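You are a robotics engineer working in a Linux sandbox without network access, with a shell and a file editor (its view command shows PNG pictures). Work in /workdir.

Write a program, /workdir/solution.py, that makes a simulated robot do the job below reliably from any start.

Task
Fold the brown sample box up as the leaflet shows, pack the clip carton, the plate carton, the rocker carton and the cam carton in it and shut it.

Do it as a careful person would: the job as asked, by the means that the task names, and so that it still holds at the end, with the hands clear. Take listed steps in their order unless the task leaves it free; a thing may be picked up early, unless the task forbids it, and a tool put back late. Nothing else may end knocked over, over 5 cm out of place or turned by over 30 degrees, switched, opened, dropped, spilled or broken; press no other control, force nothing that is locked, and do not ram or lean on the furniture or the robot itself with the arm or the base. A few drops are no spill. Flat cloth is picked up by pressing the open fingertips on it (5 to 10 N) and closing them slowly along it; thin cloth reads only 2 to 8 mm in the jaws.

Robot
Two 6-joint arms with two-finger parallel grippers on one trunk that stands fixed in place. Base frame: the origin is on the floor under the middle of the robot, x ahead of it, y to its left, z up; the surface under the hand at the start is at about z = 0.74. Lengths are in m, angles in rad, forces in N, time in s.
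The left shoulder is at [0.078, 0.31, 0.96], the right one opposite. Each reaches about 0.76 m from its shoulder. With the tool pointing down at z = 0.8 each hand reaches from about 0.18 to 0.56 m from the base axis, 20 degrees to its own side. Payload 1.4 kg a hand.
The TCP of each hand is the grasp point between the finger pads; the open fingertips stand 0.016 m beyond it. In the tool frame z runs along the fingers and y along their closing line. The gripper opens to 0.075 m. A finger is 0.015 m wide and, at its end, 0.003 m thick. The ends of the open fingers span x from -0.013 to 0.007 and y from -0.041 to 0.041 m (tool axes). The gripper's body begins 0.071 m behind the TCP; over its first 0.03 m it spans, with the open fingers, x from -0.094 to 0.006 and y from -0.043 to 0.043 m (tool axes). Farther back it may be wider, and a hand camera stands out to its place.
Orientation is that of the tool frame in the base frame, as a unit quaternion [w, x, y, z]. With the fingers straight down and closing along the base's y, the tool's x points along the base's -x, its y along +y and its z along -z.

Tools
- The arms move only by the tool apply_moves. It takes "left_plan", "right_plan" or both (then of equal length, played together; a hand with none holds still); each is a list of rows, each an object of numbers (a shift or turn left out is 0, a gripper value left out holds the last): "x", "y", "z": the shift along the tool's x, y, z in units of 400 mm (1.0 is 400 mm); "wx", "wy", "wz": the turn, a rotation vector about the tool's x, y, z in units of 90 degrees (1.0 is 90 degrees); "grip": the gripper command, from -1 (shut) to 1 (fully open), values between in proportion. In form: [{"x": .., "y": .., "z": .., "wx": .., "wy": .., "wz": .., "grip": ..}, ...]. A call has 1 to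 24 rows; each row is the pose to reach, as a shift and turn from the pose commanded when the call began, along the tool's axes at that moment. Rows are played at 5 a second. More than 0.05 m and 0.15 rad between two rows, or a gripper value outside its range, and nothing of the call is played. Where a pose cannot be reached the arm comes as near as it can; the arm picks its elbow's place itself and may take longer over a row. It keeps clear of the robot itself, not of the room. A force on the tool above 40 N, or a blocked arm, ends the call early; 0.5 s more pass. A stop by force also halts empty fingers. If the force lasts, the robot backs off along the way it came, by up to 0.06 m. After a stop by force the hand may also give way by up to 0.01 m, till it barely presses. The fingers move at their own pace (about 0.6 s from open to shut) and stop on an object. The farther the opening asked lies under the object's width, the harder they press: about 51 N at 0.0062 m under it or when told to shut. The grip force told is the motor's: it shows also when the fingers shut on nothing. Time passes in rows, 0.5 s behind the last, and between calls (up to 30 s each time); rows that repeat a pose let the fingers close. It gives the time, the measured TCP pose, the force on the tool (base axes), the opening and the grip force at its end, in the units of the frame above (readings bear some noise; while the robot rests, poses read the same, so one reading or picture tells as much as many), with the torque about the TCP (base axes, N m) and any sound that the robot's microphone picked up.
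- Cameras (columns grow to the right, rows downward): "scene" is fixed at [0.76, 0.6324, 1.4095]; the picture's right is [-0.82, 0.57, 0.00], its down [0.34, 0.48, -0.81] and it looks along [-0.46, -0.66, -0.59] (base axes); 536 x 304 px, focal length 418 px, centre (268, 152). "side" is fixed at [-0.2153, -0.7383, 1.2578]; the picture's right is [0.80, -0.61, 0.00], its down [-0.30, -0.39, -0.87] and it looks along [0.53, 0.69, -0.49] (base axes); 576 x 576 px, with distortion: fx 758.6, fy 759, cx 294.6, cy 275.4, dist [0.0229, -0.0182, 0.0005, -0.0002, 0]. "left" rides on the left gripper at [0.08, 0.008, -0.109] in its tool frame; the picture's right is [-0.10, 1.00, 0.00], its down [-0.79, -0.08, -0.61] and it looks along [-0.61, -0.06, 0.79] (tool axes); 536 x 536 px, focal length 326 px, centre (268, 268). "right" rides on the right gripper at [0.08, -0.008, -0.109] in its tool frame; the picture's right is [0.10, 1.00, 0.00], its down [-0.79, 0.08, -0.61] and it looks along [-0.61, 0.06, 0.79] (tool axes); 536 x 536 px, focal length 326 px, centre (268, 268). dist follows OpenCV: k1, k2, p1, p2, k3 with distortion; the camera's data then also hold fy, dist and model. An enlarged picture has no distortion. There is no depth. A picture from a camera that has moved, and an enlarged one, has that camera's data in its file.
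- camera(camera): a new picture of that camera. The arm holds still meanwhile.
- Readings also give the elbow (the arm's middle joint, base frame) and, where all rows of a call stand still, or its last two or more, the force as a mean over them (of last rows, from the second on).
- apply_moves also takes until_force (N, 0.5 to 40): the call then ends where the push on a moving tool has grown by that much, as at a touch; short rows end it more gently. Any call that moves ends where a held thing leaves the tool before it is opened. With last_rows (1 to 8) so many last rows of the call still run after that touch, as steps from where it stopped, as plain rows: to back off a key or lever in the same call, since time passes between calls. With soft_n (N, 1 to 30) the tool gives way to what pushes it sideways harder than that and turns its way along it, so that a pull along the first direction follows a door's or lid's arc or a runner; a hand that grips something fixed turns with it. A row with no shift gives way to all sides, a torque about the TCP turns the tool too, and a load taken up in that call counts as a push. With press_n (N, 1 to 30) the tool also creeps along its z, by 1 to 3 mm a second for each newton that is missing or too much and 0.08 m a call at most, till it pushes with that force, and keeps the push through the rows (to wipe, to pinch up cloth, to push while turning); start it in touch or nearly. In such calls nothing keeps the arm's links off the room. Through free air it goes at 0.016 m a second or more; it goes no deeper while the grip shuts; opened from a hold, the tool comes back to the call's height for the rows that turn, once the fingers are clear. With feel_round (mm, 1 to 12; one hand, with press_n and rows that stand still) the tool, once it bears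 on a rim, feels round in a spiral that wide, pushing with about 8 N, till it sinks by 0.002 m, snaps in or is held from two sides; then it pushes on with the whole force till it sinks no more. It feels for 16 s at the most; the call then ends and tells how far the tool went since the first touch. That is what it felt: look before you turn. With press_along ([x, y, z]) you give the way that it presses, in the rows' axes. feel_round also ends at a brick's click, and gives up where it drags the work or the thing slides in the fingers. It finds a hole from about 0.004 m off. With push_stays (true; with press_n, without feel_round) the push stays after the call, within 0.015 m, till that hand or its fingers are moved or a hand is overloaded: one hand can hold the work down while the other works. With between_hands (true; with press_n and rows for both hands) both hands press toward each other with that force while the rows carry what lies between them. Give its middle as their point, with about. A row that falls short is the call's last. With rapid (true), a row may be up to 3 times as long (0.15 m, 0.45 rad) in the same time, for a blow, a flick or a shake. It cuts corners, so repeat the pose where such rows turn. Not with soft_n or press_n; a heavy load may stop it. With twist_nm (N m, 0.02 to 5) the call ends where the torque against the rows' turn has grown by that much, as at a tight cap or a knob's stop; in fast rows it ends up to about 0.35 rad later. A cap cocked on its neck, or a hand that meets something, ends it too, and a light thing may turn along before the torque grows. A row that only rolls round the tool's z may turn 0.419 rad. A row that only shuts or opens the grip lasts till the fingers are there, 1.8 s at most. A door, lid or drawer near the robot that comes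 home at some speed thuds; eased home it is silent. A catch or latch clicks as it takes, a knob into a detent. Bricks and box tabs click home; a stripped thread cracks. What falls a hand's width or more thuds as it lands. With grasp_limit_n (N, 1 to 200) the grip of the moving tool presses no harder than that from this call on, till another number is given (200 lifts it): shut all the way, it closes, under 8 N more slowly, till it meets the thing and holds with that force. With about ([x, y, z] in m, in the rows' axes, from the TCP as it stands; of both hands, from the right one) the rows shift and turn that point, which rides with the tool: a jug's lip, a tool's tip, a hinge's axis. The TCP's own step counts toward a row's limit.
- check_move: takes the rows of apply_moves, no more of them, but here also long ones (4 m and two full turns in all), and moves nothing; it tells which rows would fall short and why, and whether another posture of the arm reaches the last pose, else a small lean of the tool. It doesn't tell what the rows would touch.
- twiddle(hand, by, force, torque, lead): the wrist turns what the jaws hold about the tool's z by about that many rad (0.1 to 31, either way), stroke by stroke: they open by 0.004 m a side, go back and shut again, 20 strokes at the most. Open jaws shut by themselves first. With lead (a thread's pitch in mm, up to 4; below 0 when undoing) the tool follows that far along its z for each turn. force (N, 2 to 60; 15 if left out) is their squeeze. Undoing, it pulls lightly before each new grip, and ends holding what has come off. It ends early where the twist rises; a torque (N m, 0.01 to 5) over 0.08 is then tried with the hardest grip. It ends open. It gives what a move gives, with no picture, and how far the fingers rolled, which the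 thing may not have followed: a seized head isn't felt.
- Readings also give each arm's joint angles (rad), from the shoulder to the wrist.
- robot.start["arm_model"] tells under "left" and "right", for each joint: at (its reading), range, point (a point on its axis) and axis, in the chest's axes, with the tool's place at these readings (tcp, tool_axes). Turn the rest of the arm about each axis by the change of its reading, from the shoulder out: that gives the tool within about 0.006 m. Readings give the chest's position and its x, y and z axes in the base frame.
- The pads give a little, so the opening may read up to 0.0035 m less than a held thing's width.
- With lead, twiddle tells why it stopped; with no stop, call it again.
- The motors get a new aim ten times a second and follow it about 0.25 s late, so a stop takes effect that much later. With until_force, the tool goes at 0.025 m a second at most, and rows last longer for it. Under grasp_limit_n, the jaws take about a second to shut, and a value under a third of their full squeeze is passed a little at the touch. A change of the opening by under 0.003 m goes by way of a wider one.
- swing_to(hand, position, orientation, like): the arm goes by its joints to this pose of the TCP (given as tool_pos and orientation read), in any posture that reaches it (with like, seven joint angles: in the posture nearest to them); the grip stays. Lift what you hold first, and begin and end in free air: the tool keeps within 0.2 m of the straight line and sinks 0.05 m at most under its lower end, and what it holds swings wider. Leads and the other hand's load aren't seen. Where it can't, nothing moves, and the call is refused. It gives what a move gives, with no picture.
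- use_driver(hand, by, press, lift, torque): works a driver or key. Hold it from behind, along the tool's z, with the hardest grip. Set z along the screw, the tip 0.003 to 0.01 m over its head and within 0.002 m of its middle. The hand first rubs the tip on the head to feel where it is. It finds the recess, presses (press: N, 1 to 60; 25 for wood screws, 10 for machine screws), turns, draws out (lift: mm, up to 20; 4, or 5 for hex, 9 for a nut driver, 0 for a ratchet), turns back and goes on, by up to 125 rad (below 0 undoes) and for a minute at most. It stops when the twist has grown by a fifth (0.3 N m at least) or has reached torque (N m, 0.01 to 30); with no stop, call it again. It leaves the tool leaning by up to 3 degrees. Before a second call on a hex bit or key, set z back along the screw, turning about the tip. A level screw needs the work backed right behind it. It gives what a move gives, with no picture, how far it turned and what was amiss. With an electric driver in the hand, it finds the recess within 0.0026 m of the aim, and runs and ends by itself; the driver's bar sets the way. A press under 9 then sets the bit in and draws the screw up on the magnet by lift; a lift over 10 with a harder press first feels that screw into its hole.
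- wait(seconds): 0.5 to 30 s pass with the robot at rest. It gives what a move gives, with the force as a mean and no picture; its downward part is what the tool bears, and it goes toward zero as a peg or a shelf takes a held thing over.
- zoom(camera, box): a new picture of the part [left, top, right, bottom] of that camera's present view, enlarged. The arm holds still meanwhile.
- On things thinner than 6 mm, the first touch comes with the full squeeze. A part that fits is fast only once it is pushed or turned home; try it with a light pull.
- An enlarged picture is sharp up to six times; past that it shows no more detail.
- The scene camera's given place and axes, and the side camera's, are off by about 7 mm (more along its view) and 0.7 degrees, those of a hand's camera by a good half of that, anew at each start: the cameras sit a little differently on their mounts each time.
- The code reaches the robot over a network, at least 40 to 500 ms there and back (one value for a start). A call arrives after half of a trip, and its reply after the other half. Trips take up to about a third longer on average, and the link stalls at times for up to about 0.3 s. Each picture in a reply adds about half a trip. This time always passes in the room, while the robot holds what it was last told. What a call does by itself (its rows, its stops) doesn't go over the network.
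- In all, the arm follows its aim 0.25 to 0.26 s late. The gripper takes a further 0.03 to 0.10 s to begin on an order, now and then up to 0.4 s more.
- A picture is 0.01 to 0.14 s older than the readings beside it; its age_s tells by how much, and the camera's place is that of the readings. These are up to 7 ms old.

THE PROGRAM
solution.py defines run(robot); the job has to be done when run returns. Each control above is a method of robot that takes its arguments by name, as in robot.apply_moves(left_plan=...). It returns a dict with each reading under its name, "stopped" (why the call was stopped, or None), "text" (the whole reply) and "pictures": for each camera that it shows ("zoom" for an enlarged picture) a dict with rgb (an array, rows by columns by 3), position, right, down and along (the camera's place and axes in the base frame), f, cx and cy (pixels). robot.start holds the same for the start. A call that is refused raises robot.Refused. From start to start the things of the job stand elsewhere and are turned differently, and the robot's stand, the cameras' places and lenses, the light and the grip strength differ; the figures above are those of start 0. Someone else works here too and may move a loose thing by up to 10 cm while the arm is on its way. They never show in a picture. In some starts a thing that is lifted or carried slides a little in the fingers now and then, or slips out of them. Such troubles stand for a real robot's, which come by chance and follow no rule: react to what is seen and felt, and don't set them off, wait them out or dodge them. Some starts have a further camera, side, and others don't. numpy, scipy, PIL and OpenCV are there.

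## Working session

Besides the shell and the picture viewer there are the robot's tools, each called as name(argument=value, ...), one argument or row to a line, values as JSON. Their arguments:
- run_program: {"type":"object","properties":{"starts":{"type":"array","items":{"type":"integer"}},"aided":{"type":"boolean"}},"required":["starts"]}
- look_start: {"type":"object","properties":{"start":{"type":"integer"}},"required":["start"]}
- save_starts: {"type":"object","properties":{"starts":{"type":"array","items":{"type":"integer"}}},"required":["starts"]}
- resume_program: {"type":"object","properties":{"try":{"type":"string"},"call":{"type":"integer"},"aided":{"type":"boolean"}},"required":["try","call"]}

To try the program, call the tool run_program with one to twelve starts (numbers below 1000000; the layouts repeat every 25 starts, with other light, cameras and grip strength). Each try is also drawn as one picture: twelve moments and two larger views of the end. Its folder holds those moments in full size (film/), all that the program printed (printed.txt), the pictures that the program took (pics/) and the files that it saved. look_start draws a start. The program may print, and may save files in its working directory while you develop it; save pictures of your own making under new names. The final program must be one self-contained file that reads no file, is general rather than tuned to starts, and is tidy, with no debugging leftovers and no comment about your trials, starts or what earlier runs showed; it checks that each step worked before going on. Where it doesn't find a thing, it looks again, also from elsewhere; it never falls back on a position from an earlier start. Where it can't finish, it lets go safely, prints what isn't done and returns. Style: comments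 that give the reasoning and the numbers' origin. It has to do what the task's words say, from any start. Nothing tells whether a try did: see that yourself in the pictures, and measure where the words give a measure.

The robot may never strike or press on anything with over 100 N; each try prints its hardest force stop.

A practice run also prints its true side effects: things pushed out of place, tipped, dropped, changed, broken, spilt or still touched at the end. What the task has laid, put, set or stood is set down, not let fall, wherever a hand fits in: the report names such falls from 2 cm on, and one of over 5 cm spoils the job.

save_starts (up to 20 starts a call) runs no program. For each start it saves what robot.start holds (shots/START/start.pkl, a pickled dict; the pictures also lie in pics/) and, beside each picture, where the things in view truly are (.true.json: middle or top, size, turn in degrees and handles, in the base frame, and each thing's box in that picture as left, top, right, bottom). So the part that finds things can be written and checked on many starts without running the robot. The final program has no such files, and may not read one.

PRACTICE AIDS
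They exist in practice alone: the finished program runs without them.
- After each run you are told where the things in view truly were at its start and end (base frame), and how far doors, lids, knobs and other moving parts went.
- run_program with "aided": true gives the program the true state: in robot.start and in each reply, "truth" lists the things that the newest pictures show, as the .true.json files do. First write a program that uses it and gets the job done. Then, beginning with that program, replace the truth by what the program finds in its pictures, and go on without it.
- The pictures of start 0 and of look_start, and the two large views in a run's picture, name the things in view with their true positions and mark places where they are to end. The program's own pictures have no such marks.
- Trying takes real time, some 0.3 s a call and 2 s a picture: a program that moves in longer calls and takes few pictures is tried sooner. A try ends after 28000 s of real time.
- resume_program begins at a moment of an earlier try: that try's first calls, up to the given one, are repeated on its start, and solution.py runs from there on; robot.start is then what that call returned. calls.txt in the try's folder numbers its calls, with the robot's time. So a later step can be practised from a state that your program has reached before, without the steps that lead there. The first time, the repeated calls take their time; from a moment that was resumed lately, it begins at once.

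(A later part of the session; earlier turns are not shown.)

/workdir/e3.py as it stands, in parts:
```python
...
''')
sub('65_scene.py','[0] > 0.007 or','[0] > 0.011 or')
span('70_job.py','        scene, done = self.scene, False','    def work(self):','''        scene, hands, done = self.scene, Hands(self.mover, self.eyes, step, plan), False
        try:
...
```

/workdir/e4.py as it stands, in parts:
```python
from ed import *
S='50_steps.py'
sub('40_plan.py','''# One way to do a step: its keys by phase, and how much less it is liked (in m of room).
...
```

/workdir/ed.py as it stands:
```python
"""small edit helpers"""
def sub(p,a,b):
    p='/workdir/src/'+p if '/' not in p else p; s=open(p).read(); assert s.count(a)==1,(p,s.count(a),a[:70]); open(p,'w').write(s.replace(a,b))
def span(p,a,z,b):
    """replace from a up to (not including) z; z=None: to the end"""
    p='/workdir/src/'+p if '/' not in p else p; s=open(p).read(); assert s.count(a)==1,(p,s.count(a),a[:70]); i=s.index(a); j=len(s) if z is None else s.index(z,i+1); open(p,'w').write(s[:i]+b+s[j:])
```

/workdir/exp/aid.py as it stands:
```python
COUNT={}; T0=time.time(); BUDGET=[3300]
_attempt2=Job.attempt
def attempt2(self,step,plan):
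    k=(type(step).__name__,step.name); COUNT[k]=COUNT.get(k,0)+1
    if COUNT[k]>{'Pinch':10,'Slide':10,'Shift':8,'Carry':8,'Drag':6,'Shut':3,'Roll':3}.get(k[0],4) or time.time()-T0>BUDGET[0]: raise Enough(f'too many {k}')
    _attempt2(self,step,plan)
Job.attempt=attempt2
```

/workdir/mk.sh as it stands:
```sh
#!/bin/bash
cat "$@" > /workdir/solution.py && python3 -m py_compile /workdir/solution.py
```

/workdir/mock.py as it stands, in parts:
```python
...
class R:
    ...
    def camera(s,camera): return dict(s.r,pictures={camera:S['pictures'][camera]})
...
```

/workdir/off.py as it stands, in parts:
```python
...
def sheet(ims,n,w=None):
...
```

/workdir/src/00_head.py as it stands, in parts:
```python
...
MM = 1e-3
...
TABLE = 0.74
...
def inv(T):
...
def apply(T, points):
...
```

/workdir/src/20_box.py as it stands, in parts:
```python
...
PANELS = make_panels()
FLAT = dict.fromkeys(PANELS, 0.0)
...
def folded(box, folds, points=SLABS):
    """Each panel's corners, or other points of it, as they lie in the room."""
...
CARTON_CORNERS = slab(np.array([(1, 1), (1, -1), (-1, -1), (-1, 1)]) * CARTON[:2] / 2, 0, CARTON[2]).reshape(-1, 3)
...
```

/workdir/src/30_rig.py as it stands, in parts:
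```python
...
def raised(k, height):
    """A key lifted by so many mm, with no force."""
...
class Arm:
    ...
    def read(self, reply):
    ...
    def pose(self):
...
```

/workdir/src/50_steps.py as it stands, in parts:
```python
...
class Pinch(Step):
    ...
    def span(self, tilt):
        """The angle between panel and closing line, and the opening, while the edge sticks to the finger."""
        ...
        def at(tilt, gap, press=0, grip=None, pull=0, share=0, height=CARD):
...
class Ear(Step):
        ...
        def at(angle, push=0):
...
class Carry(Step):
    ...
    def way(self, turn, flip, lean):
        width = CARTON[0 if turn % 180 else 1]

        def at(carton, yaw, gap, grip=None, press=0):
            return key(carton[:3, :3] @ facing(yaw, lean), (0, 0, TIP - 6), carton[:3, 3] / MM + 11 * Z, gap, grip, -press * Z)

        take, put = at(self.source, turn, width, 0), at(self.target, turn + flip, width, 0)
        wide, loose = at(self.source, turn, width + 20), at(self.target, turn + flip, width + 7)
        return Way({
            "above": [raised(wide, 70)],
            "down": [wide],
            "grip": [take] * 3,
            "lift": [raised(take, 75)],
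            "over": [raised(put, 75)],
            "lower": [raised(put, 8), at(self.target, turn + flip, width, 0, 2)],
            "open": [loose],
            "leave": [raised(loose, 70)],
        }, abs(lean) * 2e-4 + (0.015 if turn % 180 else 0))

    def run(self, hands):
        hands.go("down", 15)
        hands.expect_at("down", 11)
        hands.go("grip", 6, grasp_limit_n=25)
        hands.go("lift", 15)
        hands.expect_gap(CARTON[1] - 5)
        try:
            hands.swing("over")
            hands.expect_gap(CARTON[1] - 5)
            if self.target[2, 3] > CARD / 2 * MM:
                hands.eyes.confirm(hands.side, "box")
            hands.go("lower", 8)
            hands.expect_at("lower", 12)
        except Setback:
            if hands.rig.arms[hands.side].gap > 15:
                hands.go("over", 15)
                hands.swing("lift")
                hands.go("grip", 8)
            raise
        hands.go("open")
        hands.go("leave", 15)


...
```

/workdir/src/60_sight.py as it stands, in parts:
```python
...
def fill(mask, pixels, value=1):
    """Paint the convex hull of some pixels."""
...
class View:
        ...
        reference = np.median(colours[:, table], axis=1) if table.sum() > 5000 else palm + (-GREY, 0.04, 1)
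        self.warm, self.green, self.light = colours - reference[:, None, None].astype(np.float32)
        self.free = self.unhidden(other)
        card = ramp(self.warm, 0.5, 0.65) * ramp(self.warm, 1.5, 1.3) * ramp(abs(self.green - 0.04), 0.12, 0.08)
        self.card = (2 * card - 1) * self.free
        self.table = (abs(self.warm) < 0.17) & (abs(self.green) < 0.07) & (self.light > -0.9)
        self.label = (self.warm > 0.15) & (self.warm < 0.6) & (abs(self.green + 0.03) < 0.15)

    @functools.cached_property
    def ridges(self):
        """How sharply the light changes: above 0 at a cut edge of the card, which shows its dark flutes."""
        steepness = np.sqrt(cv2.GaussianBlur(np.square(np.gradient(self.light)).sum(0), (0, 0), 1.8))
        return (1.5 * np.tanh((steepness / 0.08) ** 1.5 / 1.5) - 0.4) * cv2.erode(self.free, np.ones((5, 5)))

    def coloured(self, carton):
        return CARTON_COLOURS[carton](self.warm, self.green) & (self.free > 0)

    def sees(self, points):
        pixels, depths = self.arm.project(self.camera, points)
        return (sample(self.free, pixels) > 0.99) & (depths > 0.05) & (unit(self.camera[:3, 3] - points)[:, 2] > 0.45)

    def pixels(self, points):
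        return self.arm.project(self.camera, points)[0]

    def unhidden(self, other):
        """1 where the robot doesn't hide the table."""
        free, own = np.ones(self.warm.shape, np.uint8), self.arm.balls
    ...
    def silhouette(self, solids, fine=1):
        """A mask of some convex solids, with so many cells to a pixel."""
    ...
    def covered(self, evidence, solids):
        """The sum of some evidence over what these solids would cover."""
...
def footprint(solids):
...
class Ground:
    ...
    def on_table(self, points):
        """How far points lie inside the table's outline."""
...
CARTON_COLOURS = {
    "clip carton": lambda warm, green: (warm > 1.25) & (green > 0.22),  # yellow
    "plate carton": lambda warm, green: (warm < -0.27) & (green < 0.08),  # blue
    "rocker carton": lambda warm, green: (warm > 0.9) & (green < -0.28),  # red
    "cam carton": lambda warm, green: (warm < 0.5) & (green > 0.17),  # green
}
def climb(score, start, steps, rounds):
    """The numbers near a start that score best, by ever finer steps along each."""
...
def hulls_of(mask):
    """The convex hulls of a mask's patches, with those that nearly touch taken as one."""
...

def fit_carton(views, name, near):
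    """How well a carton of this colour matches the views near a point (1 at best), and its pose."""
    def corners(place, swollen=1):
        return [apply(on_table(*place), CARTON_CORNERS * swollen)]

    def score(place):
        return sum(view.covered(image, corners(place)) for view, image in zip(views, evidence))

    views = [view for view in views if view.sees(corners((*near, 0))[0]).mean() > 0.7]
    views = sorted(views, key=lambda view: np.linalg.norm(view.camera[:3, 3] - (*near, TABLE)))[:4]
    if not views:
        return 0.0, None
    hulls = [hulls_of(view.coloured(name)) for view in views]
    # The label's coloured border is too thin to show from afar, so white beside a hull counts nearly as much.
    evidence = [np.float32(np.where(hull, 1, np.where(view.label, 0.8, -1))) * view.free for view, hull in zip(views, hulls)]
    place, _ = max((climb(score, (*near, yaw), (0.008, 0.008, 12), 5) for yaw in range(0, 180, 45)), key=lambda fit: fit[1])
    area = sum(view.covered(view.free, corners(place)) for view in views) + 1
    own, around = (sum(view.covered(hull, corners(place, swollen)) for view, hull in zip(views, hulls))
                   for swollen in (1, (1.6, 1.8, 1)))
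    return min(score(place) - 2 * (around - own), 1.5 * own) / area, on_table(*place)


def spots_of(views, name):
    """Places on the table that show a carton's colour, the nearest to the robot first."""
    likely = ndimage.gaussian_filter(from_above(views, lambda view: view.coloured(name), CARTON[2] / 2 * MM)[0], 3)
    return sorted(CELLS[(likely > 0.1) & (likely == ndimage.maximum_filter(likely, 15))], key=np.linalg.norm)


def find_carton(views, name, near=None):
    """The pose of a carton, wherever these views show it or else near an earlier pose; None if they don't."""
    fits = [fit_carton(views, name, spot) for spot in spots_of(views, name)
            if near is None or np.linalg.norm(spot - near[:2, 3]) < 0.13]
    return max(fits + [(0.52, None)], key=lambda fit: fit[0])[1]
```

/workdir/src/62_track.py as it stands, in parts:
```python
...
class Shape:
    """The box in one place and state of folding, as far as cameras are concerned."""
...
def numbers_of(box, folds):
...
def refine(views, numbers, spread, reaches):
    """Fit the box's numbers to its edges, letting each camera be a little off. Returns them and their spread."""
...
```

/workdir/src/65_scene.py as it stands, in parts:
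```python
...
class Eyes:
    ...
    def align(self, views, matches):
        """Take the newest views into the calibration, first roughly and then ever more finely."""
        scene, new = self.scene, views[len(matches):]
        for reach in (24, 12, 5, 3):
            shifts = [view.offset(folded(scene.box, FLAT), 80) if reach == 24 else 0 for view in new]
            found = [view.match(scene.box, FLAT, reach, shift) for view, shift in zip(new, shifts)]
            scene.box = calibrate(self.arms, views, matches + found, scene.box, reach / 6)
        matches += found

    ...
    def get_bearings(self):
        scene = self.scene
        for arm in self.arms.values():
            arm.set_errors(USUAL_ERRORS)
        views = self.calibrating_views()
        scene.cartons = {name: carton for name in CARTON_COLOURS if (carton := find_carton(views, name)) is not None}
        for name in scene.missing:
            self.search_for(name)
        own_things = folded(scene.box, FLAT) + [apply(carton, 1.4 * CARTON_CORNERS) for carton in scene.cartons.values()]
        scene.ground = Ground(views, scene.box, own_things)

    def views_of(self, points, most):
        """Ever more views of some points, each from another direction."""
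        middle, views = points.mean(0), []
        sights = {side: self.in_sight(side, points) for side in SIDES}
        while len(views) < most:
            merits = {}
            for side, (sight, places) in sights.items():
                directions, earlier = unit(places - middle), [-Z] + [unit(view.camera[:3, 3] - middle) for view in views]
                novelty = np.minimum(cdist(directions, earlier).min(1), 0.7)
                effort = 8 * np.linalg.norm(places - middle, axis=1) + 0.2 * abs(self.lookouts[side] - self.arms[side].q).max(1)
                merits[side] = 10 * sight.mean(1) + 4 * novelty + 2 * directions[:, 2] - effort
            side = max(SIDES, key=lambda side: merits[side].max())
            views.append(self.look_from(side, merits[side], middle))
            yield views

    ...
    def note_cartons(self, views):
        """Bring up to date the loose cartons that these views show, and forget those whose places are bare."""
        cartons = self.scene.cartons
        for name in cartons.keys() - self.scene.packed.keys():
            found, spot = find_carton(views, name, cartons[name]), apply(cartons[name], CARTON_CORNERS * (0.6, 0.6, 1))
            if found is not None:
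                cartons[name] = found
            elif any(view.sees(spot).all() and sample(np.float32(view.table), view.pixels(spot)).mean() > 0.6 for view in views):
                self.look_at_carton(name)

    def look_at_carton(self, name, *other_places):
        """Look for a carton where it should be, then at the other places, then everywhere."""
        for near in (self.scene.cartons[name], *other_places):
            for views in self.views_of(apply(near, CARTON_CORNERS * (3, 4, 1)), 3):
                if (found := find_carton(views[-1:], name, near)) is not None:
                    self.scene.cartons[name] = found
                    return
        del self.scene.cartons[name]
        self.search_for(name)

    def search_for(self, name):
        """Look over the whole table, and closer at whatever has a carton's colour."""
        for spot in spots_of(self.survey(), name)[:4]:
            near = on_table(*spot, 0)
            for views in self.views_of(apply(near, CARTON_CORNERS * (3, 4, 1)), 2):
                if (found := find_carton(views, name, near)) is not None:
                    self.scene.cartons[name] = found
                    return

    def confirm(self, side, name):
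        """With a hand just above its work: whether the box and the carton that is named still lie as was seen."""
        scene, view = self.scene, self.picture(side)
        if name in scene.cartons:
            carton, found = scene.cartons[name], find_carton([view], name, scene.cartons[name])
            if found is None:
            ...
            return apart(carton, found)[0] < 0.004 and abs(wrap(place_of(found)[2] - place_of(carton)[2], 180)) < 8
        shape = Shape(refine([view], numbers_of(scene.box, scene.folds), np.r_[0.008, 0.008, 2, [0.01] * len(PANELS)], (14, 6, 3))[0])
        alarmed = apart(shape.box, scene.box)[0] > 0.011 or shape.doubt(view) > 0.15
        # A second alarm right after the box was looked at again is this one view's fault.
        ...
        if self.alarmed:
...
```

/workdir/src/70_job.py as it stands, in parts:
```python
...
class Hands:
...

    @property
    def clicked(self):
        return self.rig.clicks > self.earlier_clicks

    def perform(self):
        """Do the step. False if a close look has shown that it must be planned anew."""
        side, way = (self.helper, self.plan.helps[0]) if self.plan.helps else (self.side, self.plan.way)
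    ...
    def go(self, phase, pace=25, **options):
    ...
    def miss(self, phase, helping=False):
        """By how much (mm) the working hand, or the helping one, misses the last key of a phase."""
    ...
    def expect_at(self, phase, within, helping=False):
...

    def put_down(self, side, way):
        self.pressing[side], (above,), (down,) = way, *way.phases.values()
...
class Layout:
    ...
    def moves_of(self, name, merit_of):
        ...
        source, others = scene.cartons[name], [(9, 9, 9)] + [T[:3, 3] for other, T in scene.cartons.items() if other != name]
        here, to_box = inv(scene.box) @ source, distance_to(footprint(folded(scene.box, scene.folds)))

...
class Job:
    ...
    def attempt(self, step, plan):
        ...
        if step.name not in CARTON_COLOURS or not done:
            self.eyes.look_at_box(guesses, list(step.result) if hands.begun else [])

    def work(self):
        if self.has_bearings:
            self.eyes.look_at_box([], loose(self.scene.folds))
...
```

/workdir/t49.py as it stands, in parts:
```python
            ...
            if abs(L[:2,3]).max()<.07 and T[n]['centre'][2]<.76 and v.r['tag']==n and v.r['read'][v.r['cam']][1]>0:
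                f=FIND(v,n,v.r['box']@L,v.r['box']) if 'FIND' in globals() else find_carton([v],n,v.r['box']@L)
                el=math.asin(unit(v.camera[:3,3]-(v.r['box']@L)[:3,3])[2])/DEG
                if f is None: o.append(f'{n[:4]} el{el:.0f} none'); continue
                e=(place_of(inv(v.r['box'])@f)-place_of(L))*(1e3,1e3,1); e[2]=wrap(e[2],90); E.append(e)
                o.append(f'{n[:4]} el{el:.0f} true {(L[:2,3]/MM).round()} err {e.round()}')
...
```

```bash
cd /workdir && cat > e_tmp.py <<'E'
from ed import *
span('60_sight.py','def fit_carton(views, name, near):','def spots_of(','''def fit_carton(views, name, near, panels):
    """How well a carton of this colour matches the views near a point (1 at best), and its pose. The panels may hide a part."""
    def corners(place, swollen=1):
        return [apply(on_table(*place), CARTON_CORNERS * swollen)]

    def score(place):
        return sum(view.covered(image, corners(place)) for view, image in zip(views, evidence))

    views = [view for view in views if view.sees(corners((*near, 0))[0]).mean() > 0.7]
    views = sorted(views, key=lambda view: np.linalg.norm(view.camera[:3, 3] - (*near, TABLE)))[:4]
    if not views:
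        return 0.0, None
    hulls, clear = [view.hulls[name] for view in views], [view.past(panels, (*near, TABLE + 0.01)) for view in views]
    # The label's coloured border is too thin to show from afar, so white beside a hull counts nearly as much.
    evidence = [np.float32(np.where(hull, 1, np.where(view.label > sum(view.hulls.values()), 0.8, -1))) * mask
                for view, hull, mask in zip(views, hulls, clear)]
    place, _ = max((climb(score, (*near, yaw), (0.008, 0.008, 12), 5) for yaw in range(0, 180, 45)), key=lambda fit: fit[1])
    area = sum(max(view.covered(mask, corners(place)), view.covered(view.free, corners(place)) * 0.7)
               for view, mask in zip(views, clear)) + 1
    own, around = (sum(view.covered(hull, corners(place, swollen)) for view, hull in zip(views, hulls))
                   for swollen in (1, (1.6, 1.8, 1)))
    return min(score(place) - 2 * (around - own), 1.5 * own) / area, on_table(*place)


''')
span('60_sight.py','def find_carton(',None,'''def find_carton(views, name, panels, near=None):
    """The pose of a carton, wherever these views show it or else near an earlier pose; None if they don't."""
    fits = [fit_carton(views, name, spot, panels) for spot in spots_of(views, name)
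            if near is None or np.linalg.norm(spot - near[:2, 3]) < 0.13]
    return max(fits + [(0.52, None)], key=lambda fit: fit[0])[1]


''')
sub('60_sight.py','''    def sees(self, points):''','''    @functools.cached_property
    def hulls(self):
        return {carton: hulls_of(self.coloured(carton)) for carton in CARTON_COLOURS}

    def past(self, plates, point):
        """1 where neither the robot nor any of these plates stands before a point's surroundings."""
        ends = np.array([self.camera[:3, 3], point])
        before = [corners for corners in plates if np.prod((ends - corners[0]) @ (corners[len(corners) // 2] - corners[0])) < 0]
        return self.free * (1 - self.silhouette(before))

    def sees(self, points):''')
s=open('src/65_scene.py').read()
s=s.replace('find_carton(views, name))','find_carton(views, name, scene.panels))').replace('find_carton(views, name, cartons[name])','find_carton(views, name, self.scene.panels, cartons[name])').replace('find_carton(views, name, near)','find_carton(views, name, self.scene.panels, near)').replace('find_carton([view], name, scene.cartons[name])','find_carton([view], name, scene.panels, scene.cartons[name])')
s=s.replace('folded(scene.box, FLAT)','scene.panels')
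open('src/65_scene.py','w').write(s)
sub('65_scene.py','''    @property
    def shape(self):''','''    @property
    def panels(self):
        return folded(self.box, self.folds)

    @property
    def shape(self):''')
span('65_scene.py','    def look_at_carton(self','    def search_for(','''    def look_at_carton(self, name, *other_places):
        """Look for a carton where it should be, then at the other places, then everywhere."""
        scene = self.scene
        for near in (scene.cartons[name], *other_places):
            for views in self.views_of(apply(near, CARTON_CORNERS * (3, 4, 1)), 3, 20 if name in scene.packed else 2):
                if (found := find_carton(views[-1:], name, scene.panels, near)) is not None:
                    scene.cartons[name] = found
                    if name in scene.packed:
                        # Measured from the box in the same view, its place is free of the arm's error.
                        scene.cartons[name] = scene.box @ inv(self.shape_in(views[-1]).box) @ found
                    return
        del scene.cartons[name]
        self.search_for(name)

''')
sub('65_scene.py','''    def views_of(self, points, most):
        """Ever more views of some points, each from another direction."""''','''    def views_of(self, points, most, from_above=2):
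        """Ever more views of some points, each from another direction; from_above weighs a view's steepness."""''')
sub('65_scene.py','2 * directions[:, 2] - effort','from_above * directions[:, 2] - effort')
s=open('src/65_scene.py').read().replace('most, from_above=2','most, steepness=2').replace("from_above weighs a view's steepness","steepness is the worth of one from straight above").replace('from_above * directions','steepness * directions'); open('src/65_scene.py','w').write(s)
sub('65_scene.py','''        shape = Shape(refine([view], numbers_of(scene.box, scene.folds), np.r_[0.008, 0.008, 2, [0.01] * len(PANELS)], (14, 6, 3))[0])
''','''        shape = self.shape_in(view)
''')
sub('65_scene.py','''    def confirm(self, side, name):''','''    def shape_in(self, view):
        """The box, folded as is known, at the place where one view shows it."""
        known = numbers_of(self.scene.box, self.scene.folds)
        return Shape(refine([view], known, np.r_[0.008, 0.008, 2, [0.01] * len(PANELS)], (14, 6, 3))[0])

    def confirm(self, side, name):''')
sub('70_job.py','footprint(folded(scene.box, scene.folds))','footprint(scene.panels)')
sub('70_job.py','''list(step.result) if hands.begun else [])
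''','''list(step.result) if hands.begun else [])
            for name in scene.packed if scene.folds["back wall"] < 35 else ():
                self.eyes.look_at_carton(name)
''')
sub('50_steps.py','''            "lower": [raised(put, 8), at(self.target, turn + flip, width, 0, 2)],''','''            "near": [raised(put, 30)],
            "lower": [raised(put, 8), at(self.target, turn + flip, width, 0, 2)],''')
sub('50_steps.py','''            hands.go("lower", 8)
            hands.expect_at("lower", 12)''','''            hands.go("near", 12)
            hands.make_up_for("near")
            hands.go("lower", 8)
            hands.expect_at("lower", 12)''')
sub('70_job.py','''    def put_down(self''','''    def make_up_for(self, phase):
        """From here on, lead the hand sideways by as much as it trails now."""
        self.frame = self.frame @ pose(p=-np.clip(self.miss(phase), -6, 6) * (MM, MM, 0))

    def put_down(self''')
E
python3 e_tmp.py; sed -i "s/find_carton(\[v\],n,v.r\['box'\]@L)/find_carton([v],n,folded(v.r['box'],v.r['folds']),v.r['box']@L); BB=Shape(refine([v], numbers_of(v.r['box'],v.r['folds']), np.r_[0.008, 0.008, 2, [0.01] * len(PANELS)], (14, 6, 3))[0]).box/; s/place_of(inv(v.r\['box'\])@f)/place_of(inv(BB)@f)/" t49.py; python3 t49.py
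```

```text
131 768 cam  el69 true [28. 18.] err [ 2.  2. -0.]
131 780 plat el51 true [-34.  19.] err [ 1. -0.  0.]
131 795 clip el60 true [ 24. -35.] err [ 1. -2. -2.]
131 811 rock el51 true [-39. -34.] err [ 1. -1.  2.]
131 813 rock el66 true [-39. -34.] err [-3.  3. -1.]
129 784 cam  el63 true [ 28. -29.] err [ 3.  4. -2.]
129 800 rock el46 true [-32. -32.] err [ 3. -2.  0.]
129 802 rock el59 true [-32. -32.] err [ 1. -2. -1.]
129 821 plat el68 true [-35.  23.] err [-2.  1.  1.]
129 875 clip el63 true [33. 22.] err [-0.  3.  1.]
126 650 clip el74 true [26. 25.] err [-1. -2.  1.]
126 668 cam  el64 true [ 26. -33.] err [ 2.  3. -0.]
126 687 plat el70 none
126 690 plat el55 none
126 692 plat el58 true [-34. -36.] err [ 2. -2.  1.]
128 745 clip el58 true [-29. -29.] err [-4.  3.  0.]
128 760 plat el66 true [ 36. -30.] err [-0.  2.  3.]
128 774 rock el67 true [-30.  26.] err [-1.  0.  3.]
128 777 rock el64 true [-30.  26.] err [-1.  2.  1.]
128 780 rock el76 true [-30.  26.] err [-3.  2.  1.]
128 783 rock el65 true [-30.  26.] err [-2.  2.  1.]
128 786 rock el75 true [-30.  26.] err [-3. -0.  3.]
128 788 rock el87 true [-30.  26.] err [-2.  1.  1.]
128 791 rock el65 true [-30.  26.] err [-1.  0.  0.]
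128 793 rock el65 true [-30.  26.] err [1. 0. 0.]
128 796 rock el75 true [-30.  26.] err [-6. -2.  0.]
128 799 rock el65 true [-30.  26.] err [-2.  2.  1.]
128 802 rock el75 true [-30.  26.] err [-4.  1.  2.]
[2.423 1.934 1.38 ]
```

```bash
cd /workdir && cat > t50.py <<'E'
from off import *
arms,V,cal=views_of('068_start126',692,687); ims=[]
for v in V:
    T=v.r['truth']; n='plate carton'; P=folded(v.r['box'],v.r['folds'])
    print(spots_of([v],n),T[n]['centre'],[round(fit_carton([v],n,s,P)[0],2) for s in spots_of([v],n)])
    u,w=v.pixels(np.array([T[n]['centre']]))[0].astype(int); im=v.rgb[...,::-1].copy(); m=im.copy(); m[v.label]=255; m[v.hulls[n]>0]=(255,200,0); m[v.coloured(n)]=(255,0,0)
    ims+=[cv2.resize(cv2.getRectSubPix(x,(150,150),(int(u),int(w))),None,fx=1.5,fy=1.5) for x in (im,m)]
    px=v.pixels(apply(on_table(*T[n]['centre'][:2],T[n]['yaw']),CARTON_CORNERS)); k=np.zeros_like(v.free); fill(k,px); print(np.percentile(v.warm[k>0],(5,15,30,50,70)))
sheet(ims,6)
E
python3 t50.py
```

```text
[array([0.3 , 0.01]), array([0.735, 0.345])] [0.305, -0.007, 0.753] [0.42, 0.0]
[-0.369 -0.227  0.018  0.311  0.369]
[array([0.31, 0.  ])] [0.305, -0.007, 0.753] [0.51]
[-0.521 -0.402 -0.084  0.118  0.367]
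[array([0.315, 0.005])] [0.305, -0.007, 0.753] [0.78]
[-0.416 -0.312 -0.03   0.284  0.375]
```

View /workdir/v/m.png

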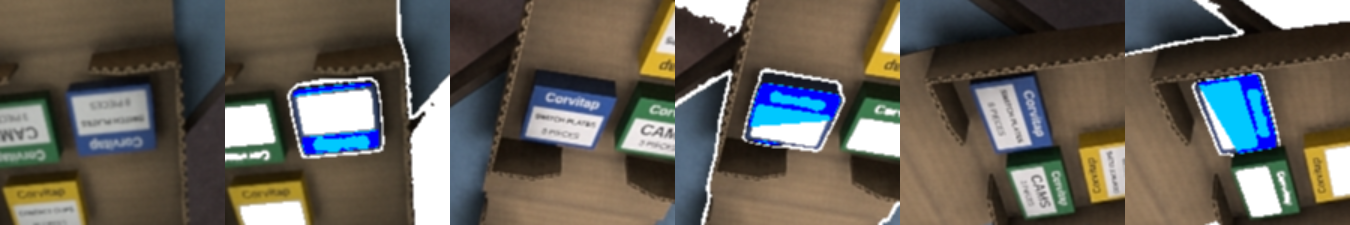

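```bash
cd /workdir && cat > e_tmp.py <<'E'
from ed import *
span('60_sight.py',"    # The label's coloured border is too thin",'    place, _ = max((climb','''    # The label's coloured border is too thin to show from afar, so white beside a hull counts nearly as much.
    # In front of the box, so does all that is bluer than card.
    pale = [view.label | (view.warm < 0.5) & view.silhouette(panels) for view in views]
    evidence = [np.float32(np.where(hull, 1, np.where(likely > sum(view.hulls.values()), 0.8, -1))) * mask
                for view, hull, likely, mask in zip(views, hulls, pale, clear)]
''')
E
python3 e_tmp.py; python3 t49.py | grep -E "plat|^\["; python3 t42.py 068_start129:887 | cut -c1-200; python3 t42.py 068_start131:813 | cut -c1-200 | head -5; cat t23.py
```

```text
131 780 plat el51 true [-34.  19.] err [ 1.  2. -1.]
129 821 plat el68 true [-35.  23.] err [ 0. -0. -1.]
126 687 plat el70 none
126 690 plat el55 true [-34. -36.] err [ 3. -1. -1.]
126 692 plat el58 true [-34. -36.] err [ 2. -2.  2.]
128 760 plat el66 true [ 36. -30.] err [-1.  0.  1.]
[2.415 1.978 1.355]
here [  0.4   -0.09 -29.73]
136 [46, 31, 19, 42, 23, 14]
[ 0.4  -0.03 10.  ] [23, 23, 23] Shut lid right 23 cam 160 lean 48>-132 x-20 y-253 | cam 155 lean 55>65 x81 y45 cam 144 lean 50>60 x69 y79
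[ 0.36 -0.06  0.  ] [40, 27, 21] Shut lid right 21 cam 160 lean 48>-132 x-20 y-253 | cam 180 lean 55>90 x76 y61 cam -90 lean 50>60 x64 y79
[ 0.36 -0.09 10.  ] [18, 18, 18] Shut lid right 18 cam 169 lean 36>-149 x-20 y-239 | cam 155 lean 55>65 x81 y45 cam 144 lean 50>60 x69 y79
[ 0.32 -0.12  0.  ] [32, 19, 15] Shut lid right 15 cam 173 lean 28>-137 x-14 y-240 | cam 155 lean 55>65 x81 y45 cam -90 lean 50>60 x64 y79
[  0.38  -0.09 -20.  ] [15, 15, 15] Shut lid right 15 cam 177 lean 40>-98 x-4 y-257 | cam -155 lean 55>115 x-81 y60 cam -130 lean 50>120 x-68 y78
[ 0.4  -0.06 20.  ] [14, 14, 15] Shut lid right 15 cam 169 lean 36>-149 x-20 y-239 | cam 155 lean 55>65 x81 y45 cam 144 lean 50>60 x69 y79
[ 0.42 -0.06 10.  ] [14, 14, 15] Shut lid right 15 cam 169 lean 36>-149 x-20 y-239 | cam 180 lean 55>90 x76 y61 cam -90 lean 50>60 x64 y79
[ 0.42 -0.03 20.  ] [14, 14, 15] Shut lid right 15 cam 169 lean 36>-149 x-20 y-239 | cam 155 lean 55>65 x81 y45 cam 144 lean 50>60 x69 y79
here [ 0.36 -0.03 -8.9 ]
262 [132, 53, 30, 115, 40, 26]
[ 0.38 -0.06 30.  ] [35, 35, 31] Shut lid right 31 cam 160 lean 48>-132 x-20 y-256 | cam 155 lean 55>65 x81 y45 cam 92 lean 50>30 x68 y74
[ 0.38 -0.03 20.  ] [46, 38, 26] Shut lid right 26 cam 160 lean 48>-132 x-20 y-256 | cam 155 lean 55>65 x81 y45 cam 144 lean 50>60 x69 y79
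[ 0.38 -0.   10.  ] [28, 28, 26] Shut lid right 26 cam 160 lean 48>-132 x-20 y-256 | cam 155 lean 55>65 x81 y45 cam 144 lean 50>60 x69 y79
"""dry run of the whole job's planning"""
from off import *
def describe(w):
    R=list(w.phases.values())[1][0].T; return f'cam {bearing(R[:,0]):.0f} lean {math.acos(-R[2,2]*.99999)/DEG:.0f}'
for run in sys.argv[1:]:
    run=[r for r in SURVEYS if r.endswith('start'+run)][0]
    job,views,D=loadcal(run); sc=job.scene; T=views[-1].truth; t0=time.time()
    sc.cartons={n:on_table(*T[n]['centre'][:2],T[n]['yaw']) for n in CARTON_COLOURS}
    sc.ground=Ground(views[:26],sc.box,folded(sc.box,FLAT)+[apply(c,CARTON_CORNERS) for c in sc.cartons.values()])
    out=[f'## {run} {place_of(sc.box).round(2)}']
    for i in range(50):
        t=time.time()
        steps=agenda(sc.folds,job.slack)
        try: m=job.choose(steps) if steps else None
        except Setback as e: out.append('SETBACK '+str(e)); break
        if m is None: break
        step,plan=m; sc.folds.update(step.result); x=''
        if step.name=='box': sc.move_box(sc.box@step.moves[-1]); x='(%.2f %.2f %.0f)'%tuple(place_of(sc.box))
        elif step.name in sc.cartons: sc.cartons[step.name]=sc.box@step.target; x='IN' if step.name in sc.packed else '(%.2f %.2f)'%tuple(place_of(sc.cartons[step.name])[:2])
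        n=type(step).__name__
        out.append(f"{n if n in('Slide','Shift','Drag','Roll','Shut','LiftLid') else ''}{'' if n in('Slide','Shift','Roll','Shut','LiftLid') else step.name[:4] if 'carton' in step.name else ''.join(w[0] for w in step.name.split())}{x}:{plan.side[0]}{plan.room/MM:.0f}"+(f'[{time.time()-t:.0f}s]' if time.time()-t>3 else ''))
    print(*out,f'total {time.time()-t0:.0f}s',flush=True)
```

```bash
cd /workdir && (timeout 500 python3 t23.py 4 5 6 9 > /tmp/a.txt 2>&1 & timeout 500 python3 t23.py 12 16 18 21 22 > /tmp/b.txt 2>&1; wait); cat /tmp/a.txt /tmp/b.txt | sed -E 's/(rs|ls|rlw|llw|lf|[lr][bf]e):[lr][0-9]+ //g' | cut -c1-700
```

```text
## 054_start4 [  0.41  -0.09 -24.56] rock(0.33 -0.50):r13[5s] Slide(0.44 -0.12 -40):l30 Shift(0.38 -0.06 -10):r45[20s] Shift(0.40 -0.09 -30):r45[4s] iw:l44 Roll:l15 Shift(0.46 -0.06 -30):r44[3s] Shift(0.38 -0.09 -20):r44[5s] LiftLid:r12 platIN:l13 cam IN:l13 rockIN:r16 Dragclip(0.47 0.04):r14 clipIN:l40 Shut:r13 total 51s
## 054_start5 [  0.43  -0.08 -69.56] plat(0.42 -0.50):r13[33s] Shift(0.38 -0.06 -10):r47 Shift(0.40 -0.12 -20):r47[5s] iw:r12 Roll:l15 Shift(0.42 -0.09 -20):r47[3s] LiftLid:r12 clipIN:l13 cam IN:l47 platIN:r20 Dragrock(0.50 0.10):l31 rockIN:r22 Shut:r6 total 54s
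## 054_start6 [ 0.47 -0.23 -4.1 ] Shift(0.40 -0.21 -30):r43[25s] plat(0.38 0.19):l49[92s] cam (0.41 0.28):l26 Shift(0.40 -0.12 -0):r42 iw:r36 Roll:l15 clip(0.32 0.28):l20[10s] rock(0.45 -0.50):r13 Shift(0.52 0.09 -30):l32 Shift(0.46 0.03 20):l46[10s] LiftLid:r23 platIN:l43 cam IN:l14 clipIN:l13 rockIN:r20 Shut:r19 total 155s
## 054_start9 [  0.52  -0.03 -51.92] clip(0.33 -0.38):r13[12s] Shift(0.38 -0.03 -20):l37 iw:l35 clip(0.33 -0.41):r17[3s] Shift(0.40 -0.06 -20):r48 Roll:l15 Shift(0.44 -0.00 -20):r48[4s] Shift(0.34 -0.03 0):r47[5s] LiftLid:r20 rockIN:l24 clipIN:r13 Dragplat(0.48 0.15):l27 platIN:l21 Dragcam (0.57 0.24):l19[5s] cam IN:l17 Shut:r17 total 42s
## 054_start12 [ 0.26  0.24 -0.57] plat(0.53 0.39):l30[16s] Slide(0.38 0.12 10):l40 iw:l54 Shift(0.34 -0.03 -60):r39[18s] Roll:l10 Shift(0.44 0.12 -20):l37[7s] Shift(0.40 0.06 20):l43[6s] LiftLid:r22 clipIN:l13 platIN:l24 cam IN:l40 rockIN:l22 Shut:r26 total 59s
## 054_start16 [  0.31  -0.09 -59.99] plat(0.48 0.22):l21[5s] cam (0.24 -0.50):r10 Slide(0.40 -0.00 -60):l33 Shift(0.38 0.03 -20):l46[22s] iw:l33 Shift(0.38 -0.09 -40):r46[9s] Roll:l14 Shift(0.48 0.06 -40):l48[4s] Shift(0.36 -0.06 -40):l48[4s] LiftLid:r20 platIN:l29 clipIN:l22 cam IN:r15 Dragrock(0.45 0.04):l22 rockIN:l52 Shift(0.32 -0.00 -0):r48 Shut:r17 total 61s
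## 054_start18 [  0.27  -0.16 -73.06] rock(0.50 0.24):l32[12s] cam (0.24 -0.50):r18 Slide(0.34 -0.06 -70):l20 clip(0.59 0.24):l21[52s] plat(0.59 0.13):l13 rock(0.51 0.27):l22 Shift(0.40 0.06 -20):r33 iw:l31 Shift(0.36 -0.03 -30):r43[15s] Roll:l15 Shift(0.44 0.09 -30):l34[6s] Shift(0.36 -0.06 -40):l40[8s] LiftLid:r20 platIN:l29 rockIN:l17 clipIN:l14 cam IN:r13 Shift(0.36 -0.00 -0):r36 Shut:r15 total 117s
## 054_start21 [ 0.39 -0.22 15.55] clip(0.44 0.28):l14[23s] plat(0.57 0.24):l26 cam (0.33 0.21):l16 Slide(0.42 -0.00 30):l32 Shift(0.42 -0.09 0):r43[36s] iw:l30 Roll:l7 Shift(0.36 -0.03 -10):r31[8s] LiftLid:r13 cam IN:l13 clipIN:l13 platIN:l24 Dragrock(0.53 0.18):l28 rockIN:l13 Shift(0.38 -0.03 -0):r36[5s] Shut:r21 total 86s
## 053_start22 [  0.26  -0.2  -36.51] rock(0.51 0.27):l22[4s] cam (0.26 -0.50):r13 Slide(0.36 -0.00 -20):l25 plat(0.56 0.10):l28[11s] Shift(0.40 0.06 -20):l31 iw:l31 Shift(0.36 -0.03 -30):l36[7s] Roll:l15 plat(0.51 0.18):l22[4s] Shift(0.43 0.07 -30):l41 plat(0.29 -0.32):l13 Shift(0.46 0.12 -30):l46 Shift(0.38 -0.03 -40):l44[4s] LiftLid:r24 clipIN:r11 rockIN:l18 cam IN:r13 plat(0.26 -0.32):r5[4s] platIN:r17 Shift(0.36 -0.00 0):r31 Shut:r15 total 50s
```

```bash
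cd /workdir && sed -i 's/BUDGET=\[3300\]/BUDGET=[4200]/' exp/aid.py && ./mk.sh src/*.py exp/dev.py exp/aid.py exp/x.py && python3 -m pyflakes solution.py 2>/dev/null | head
```

```text
(no output)
```

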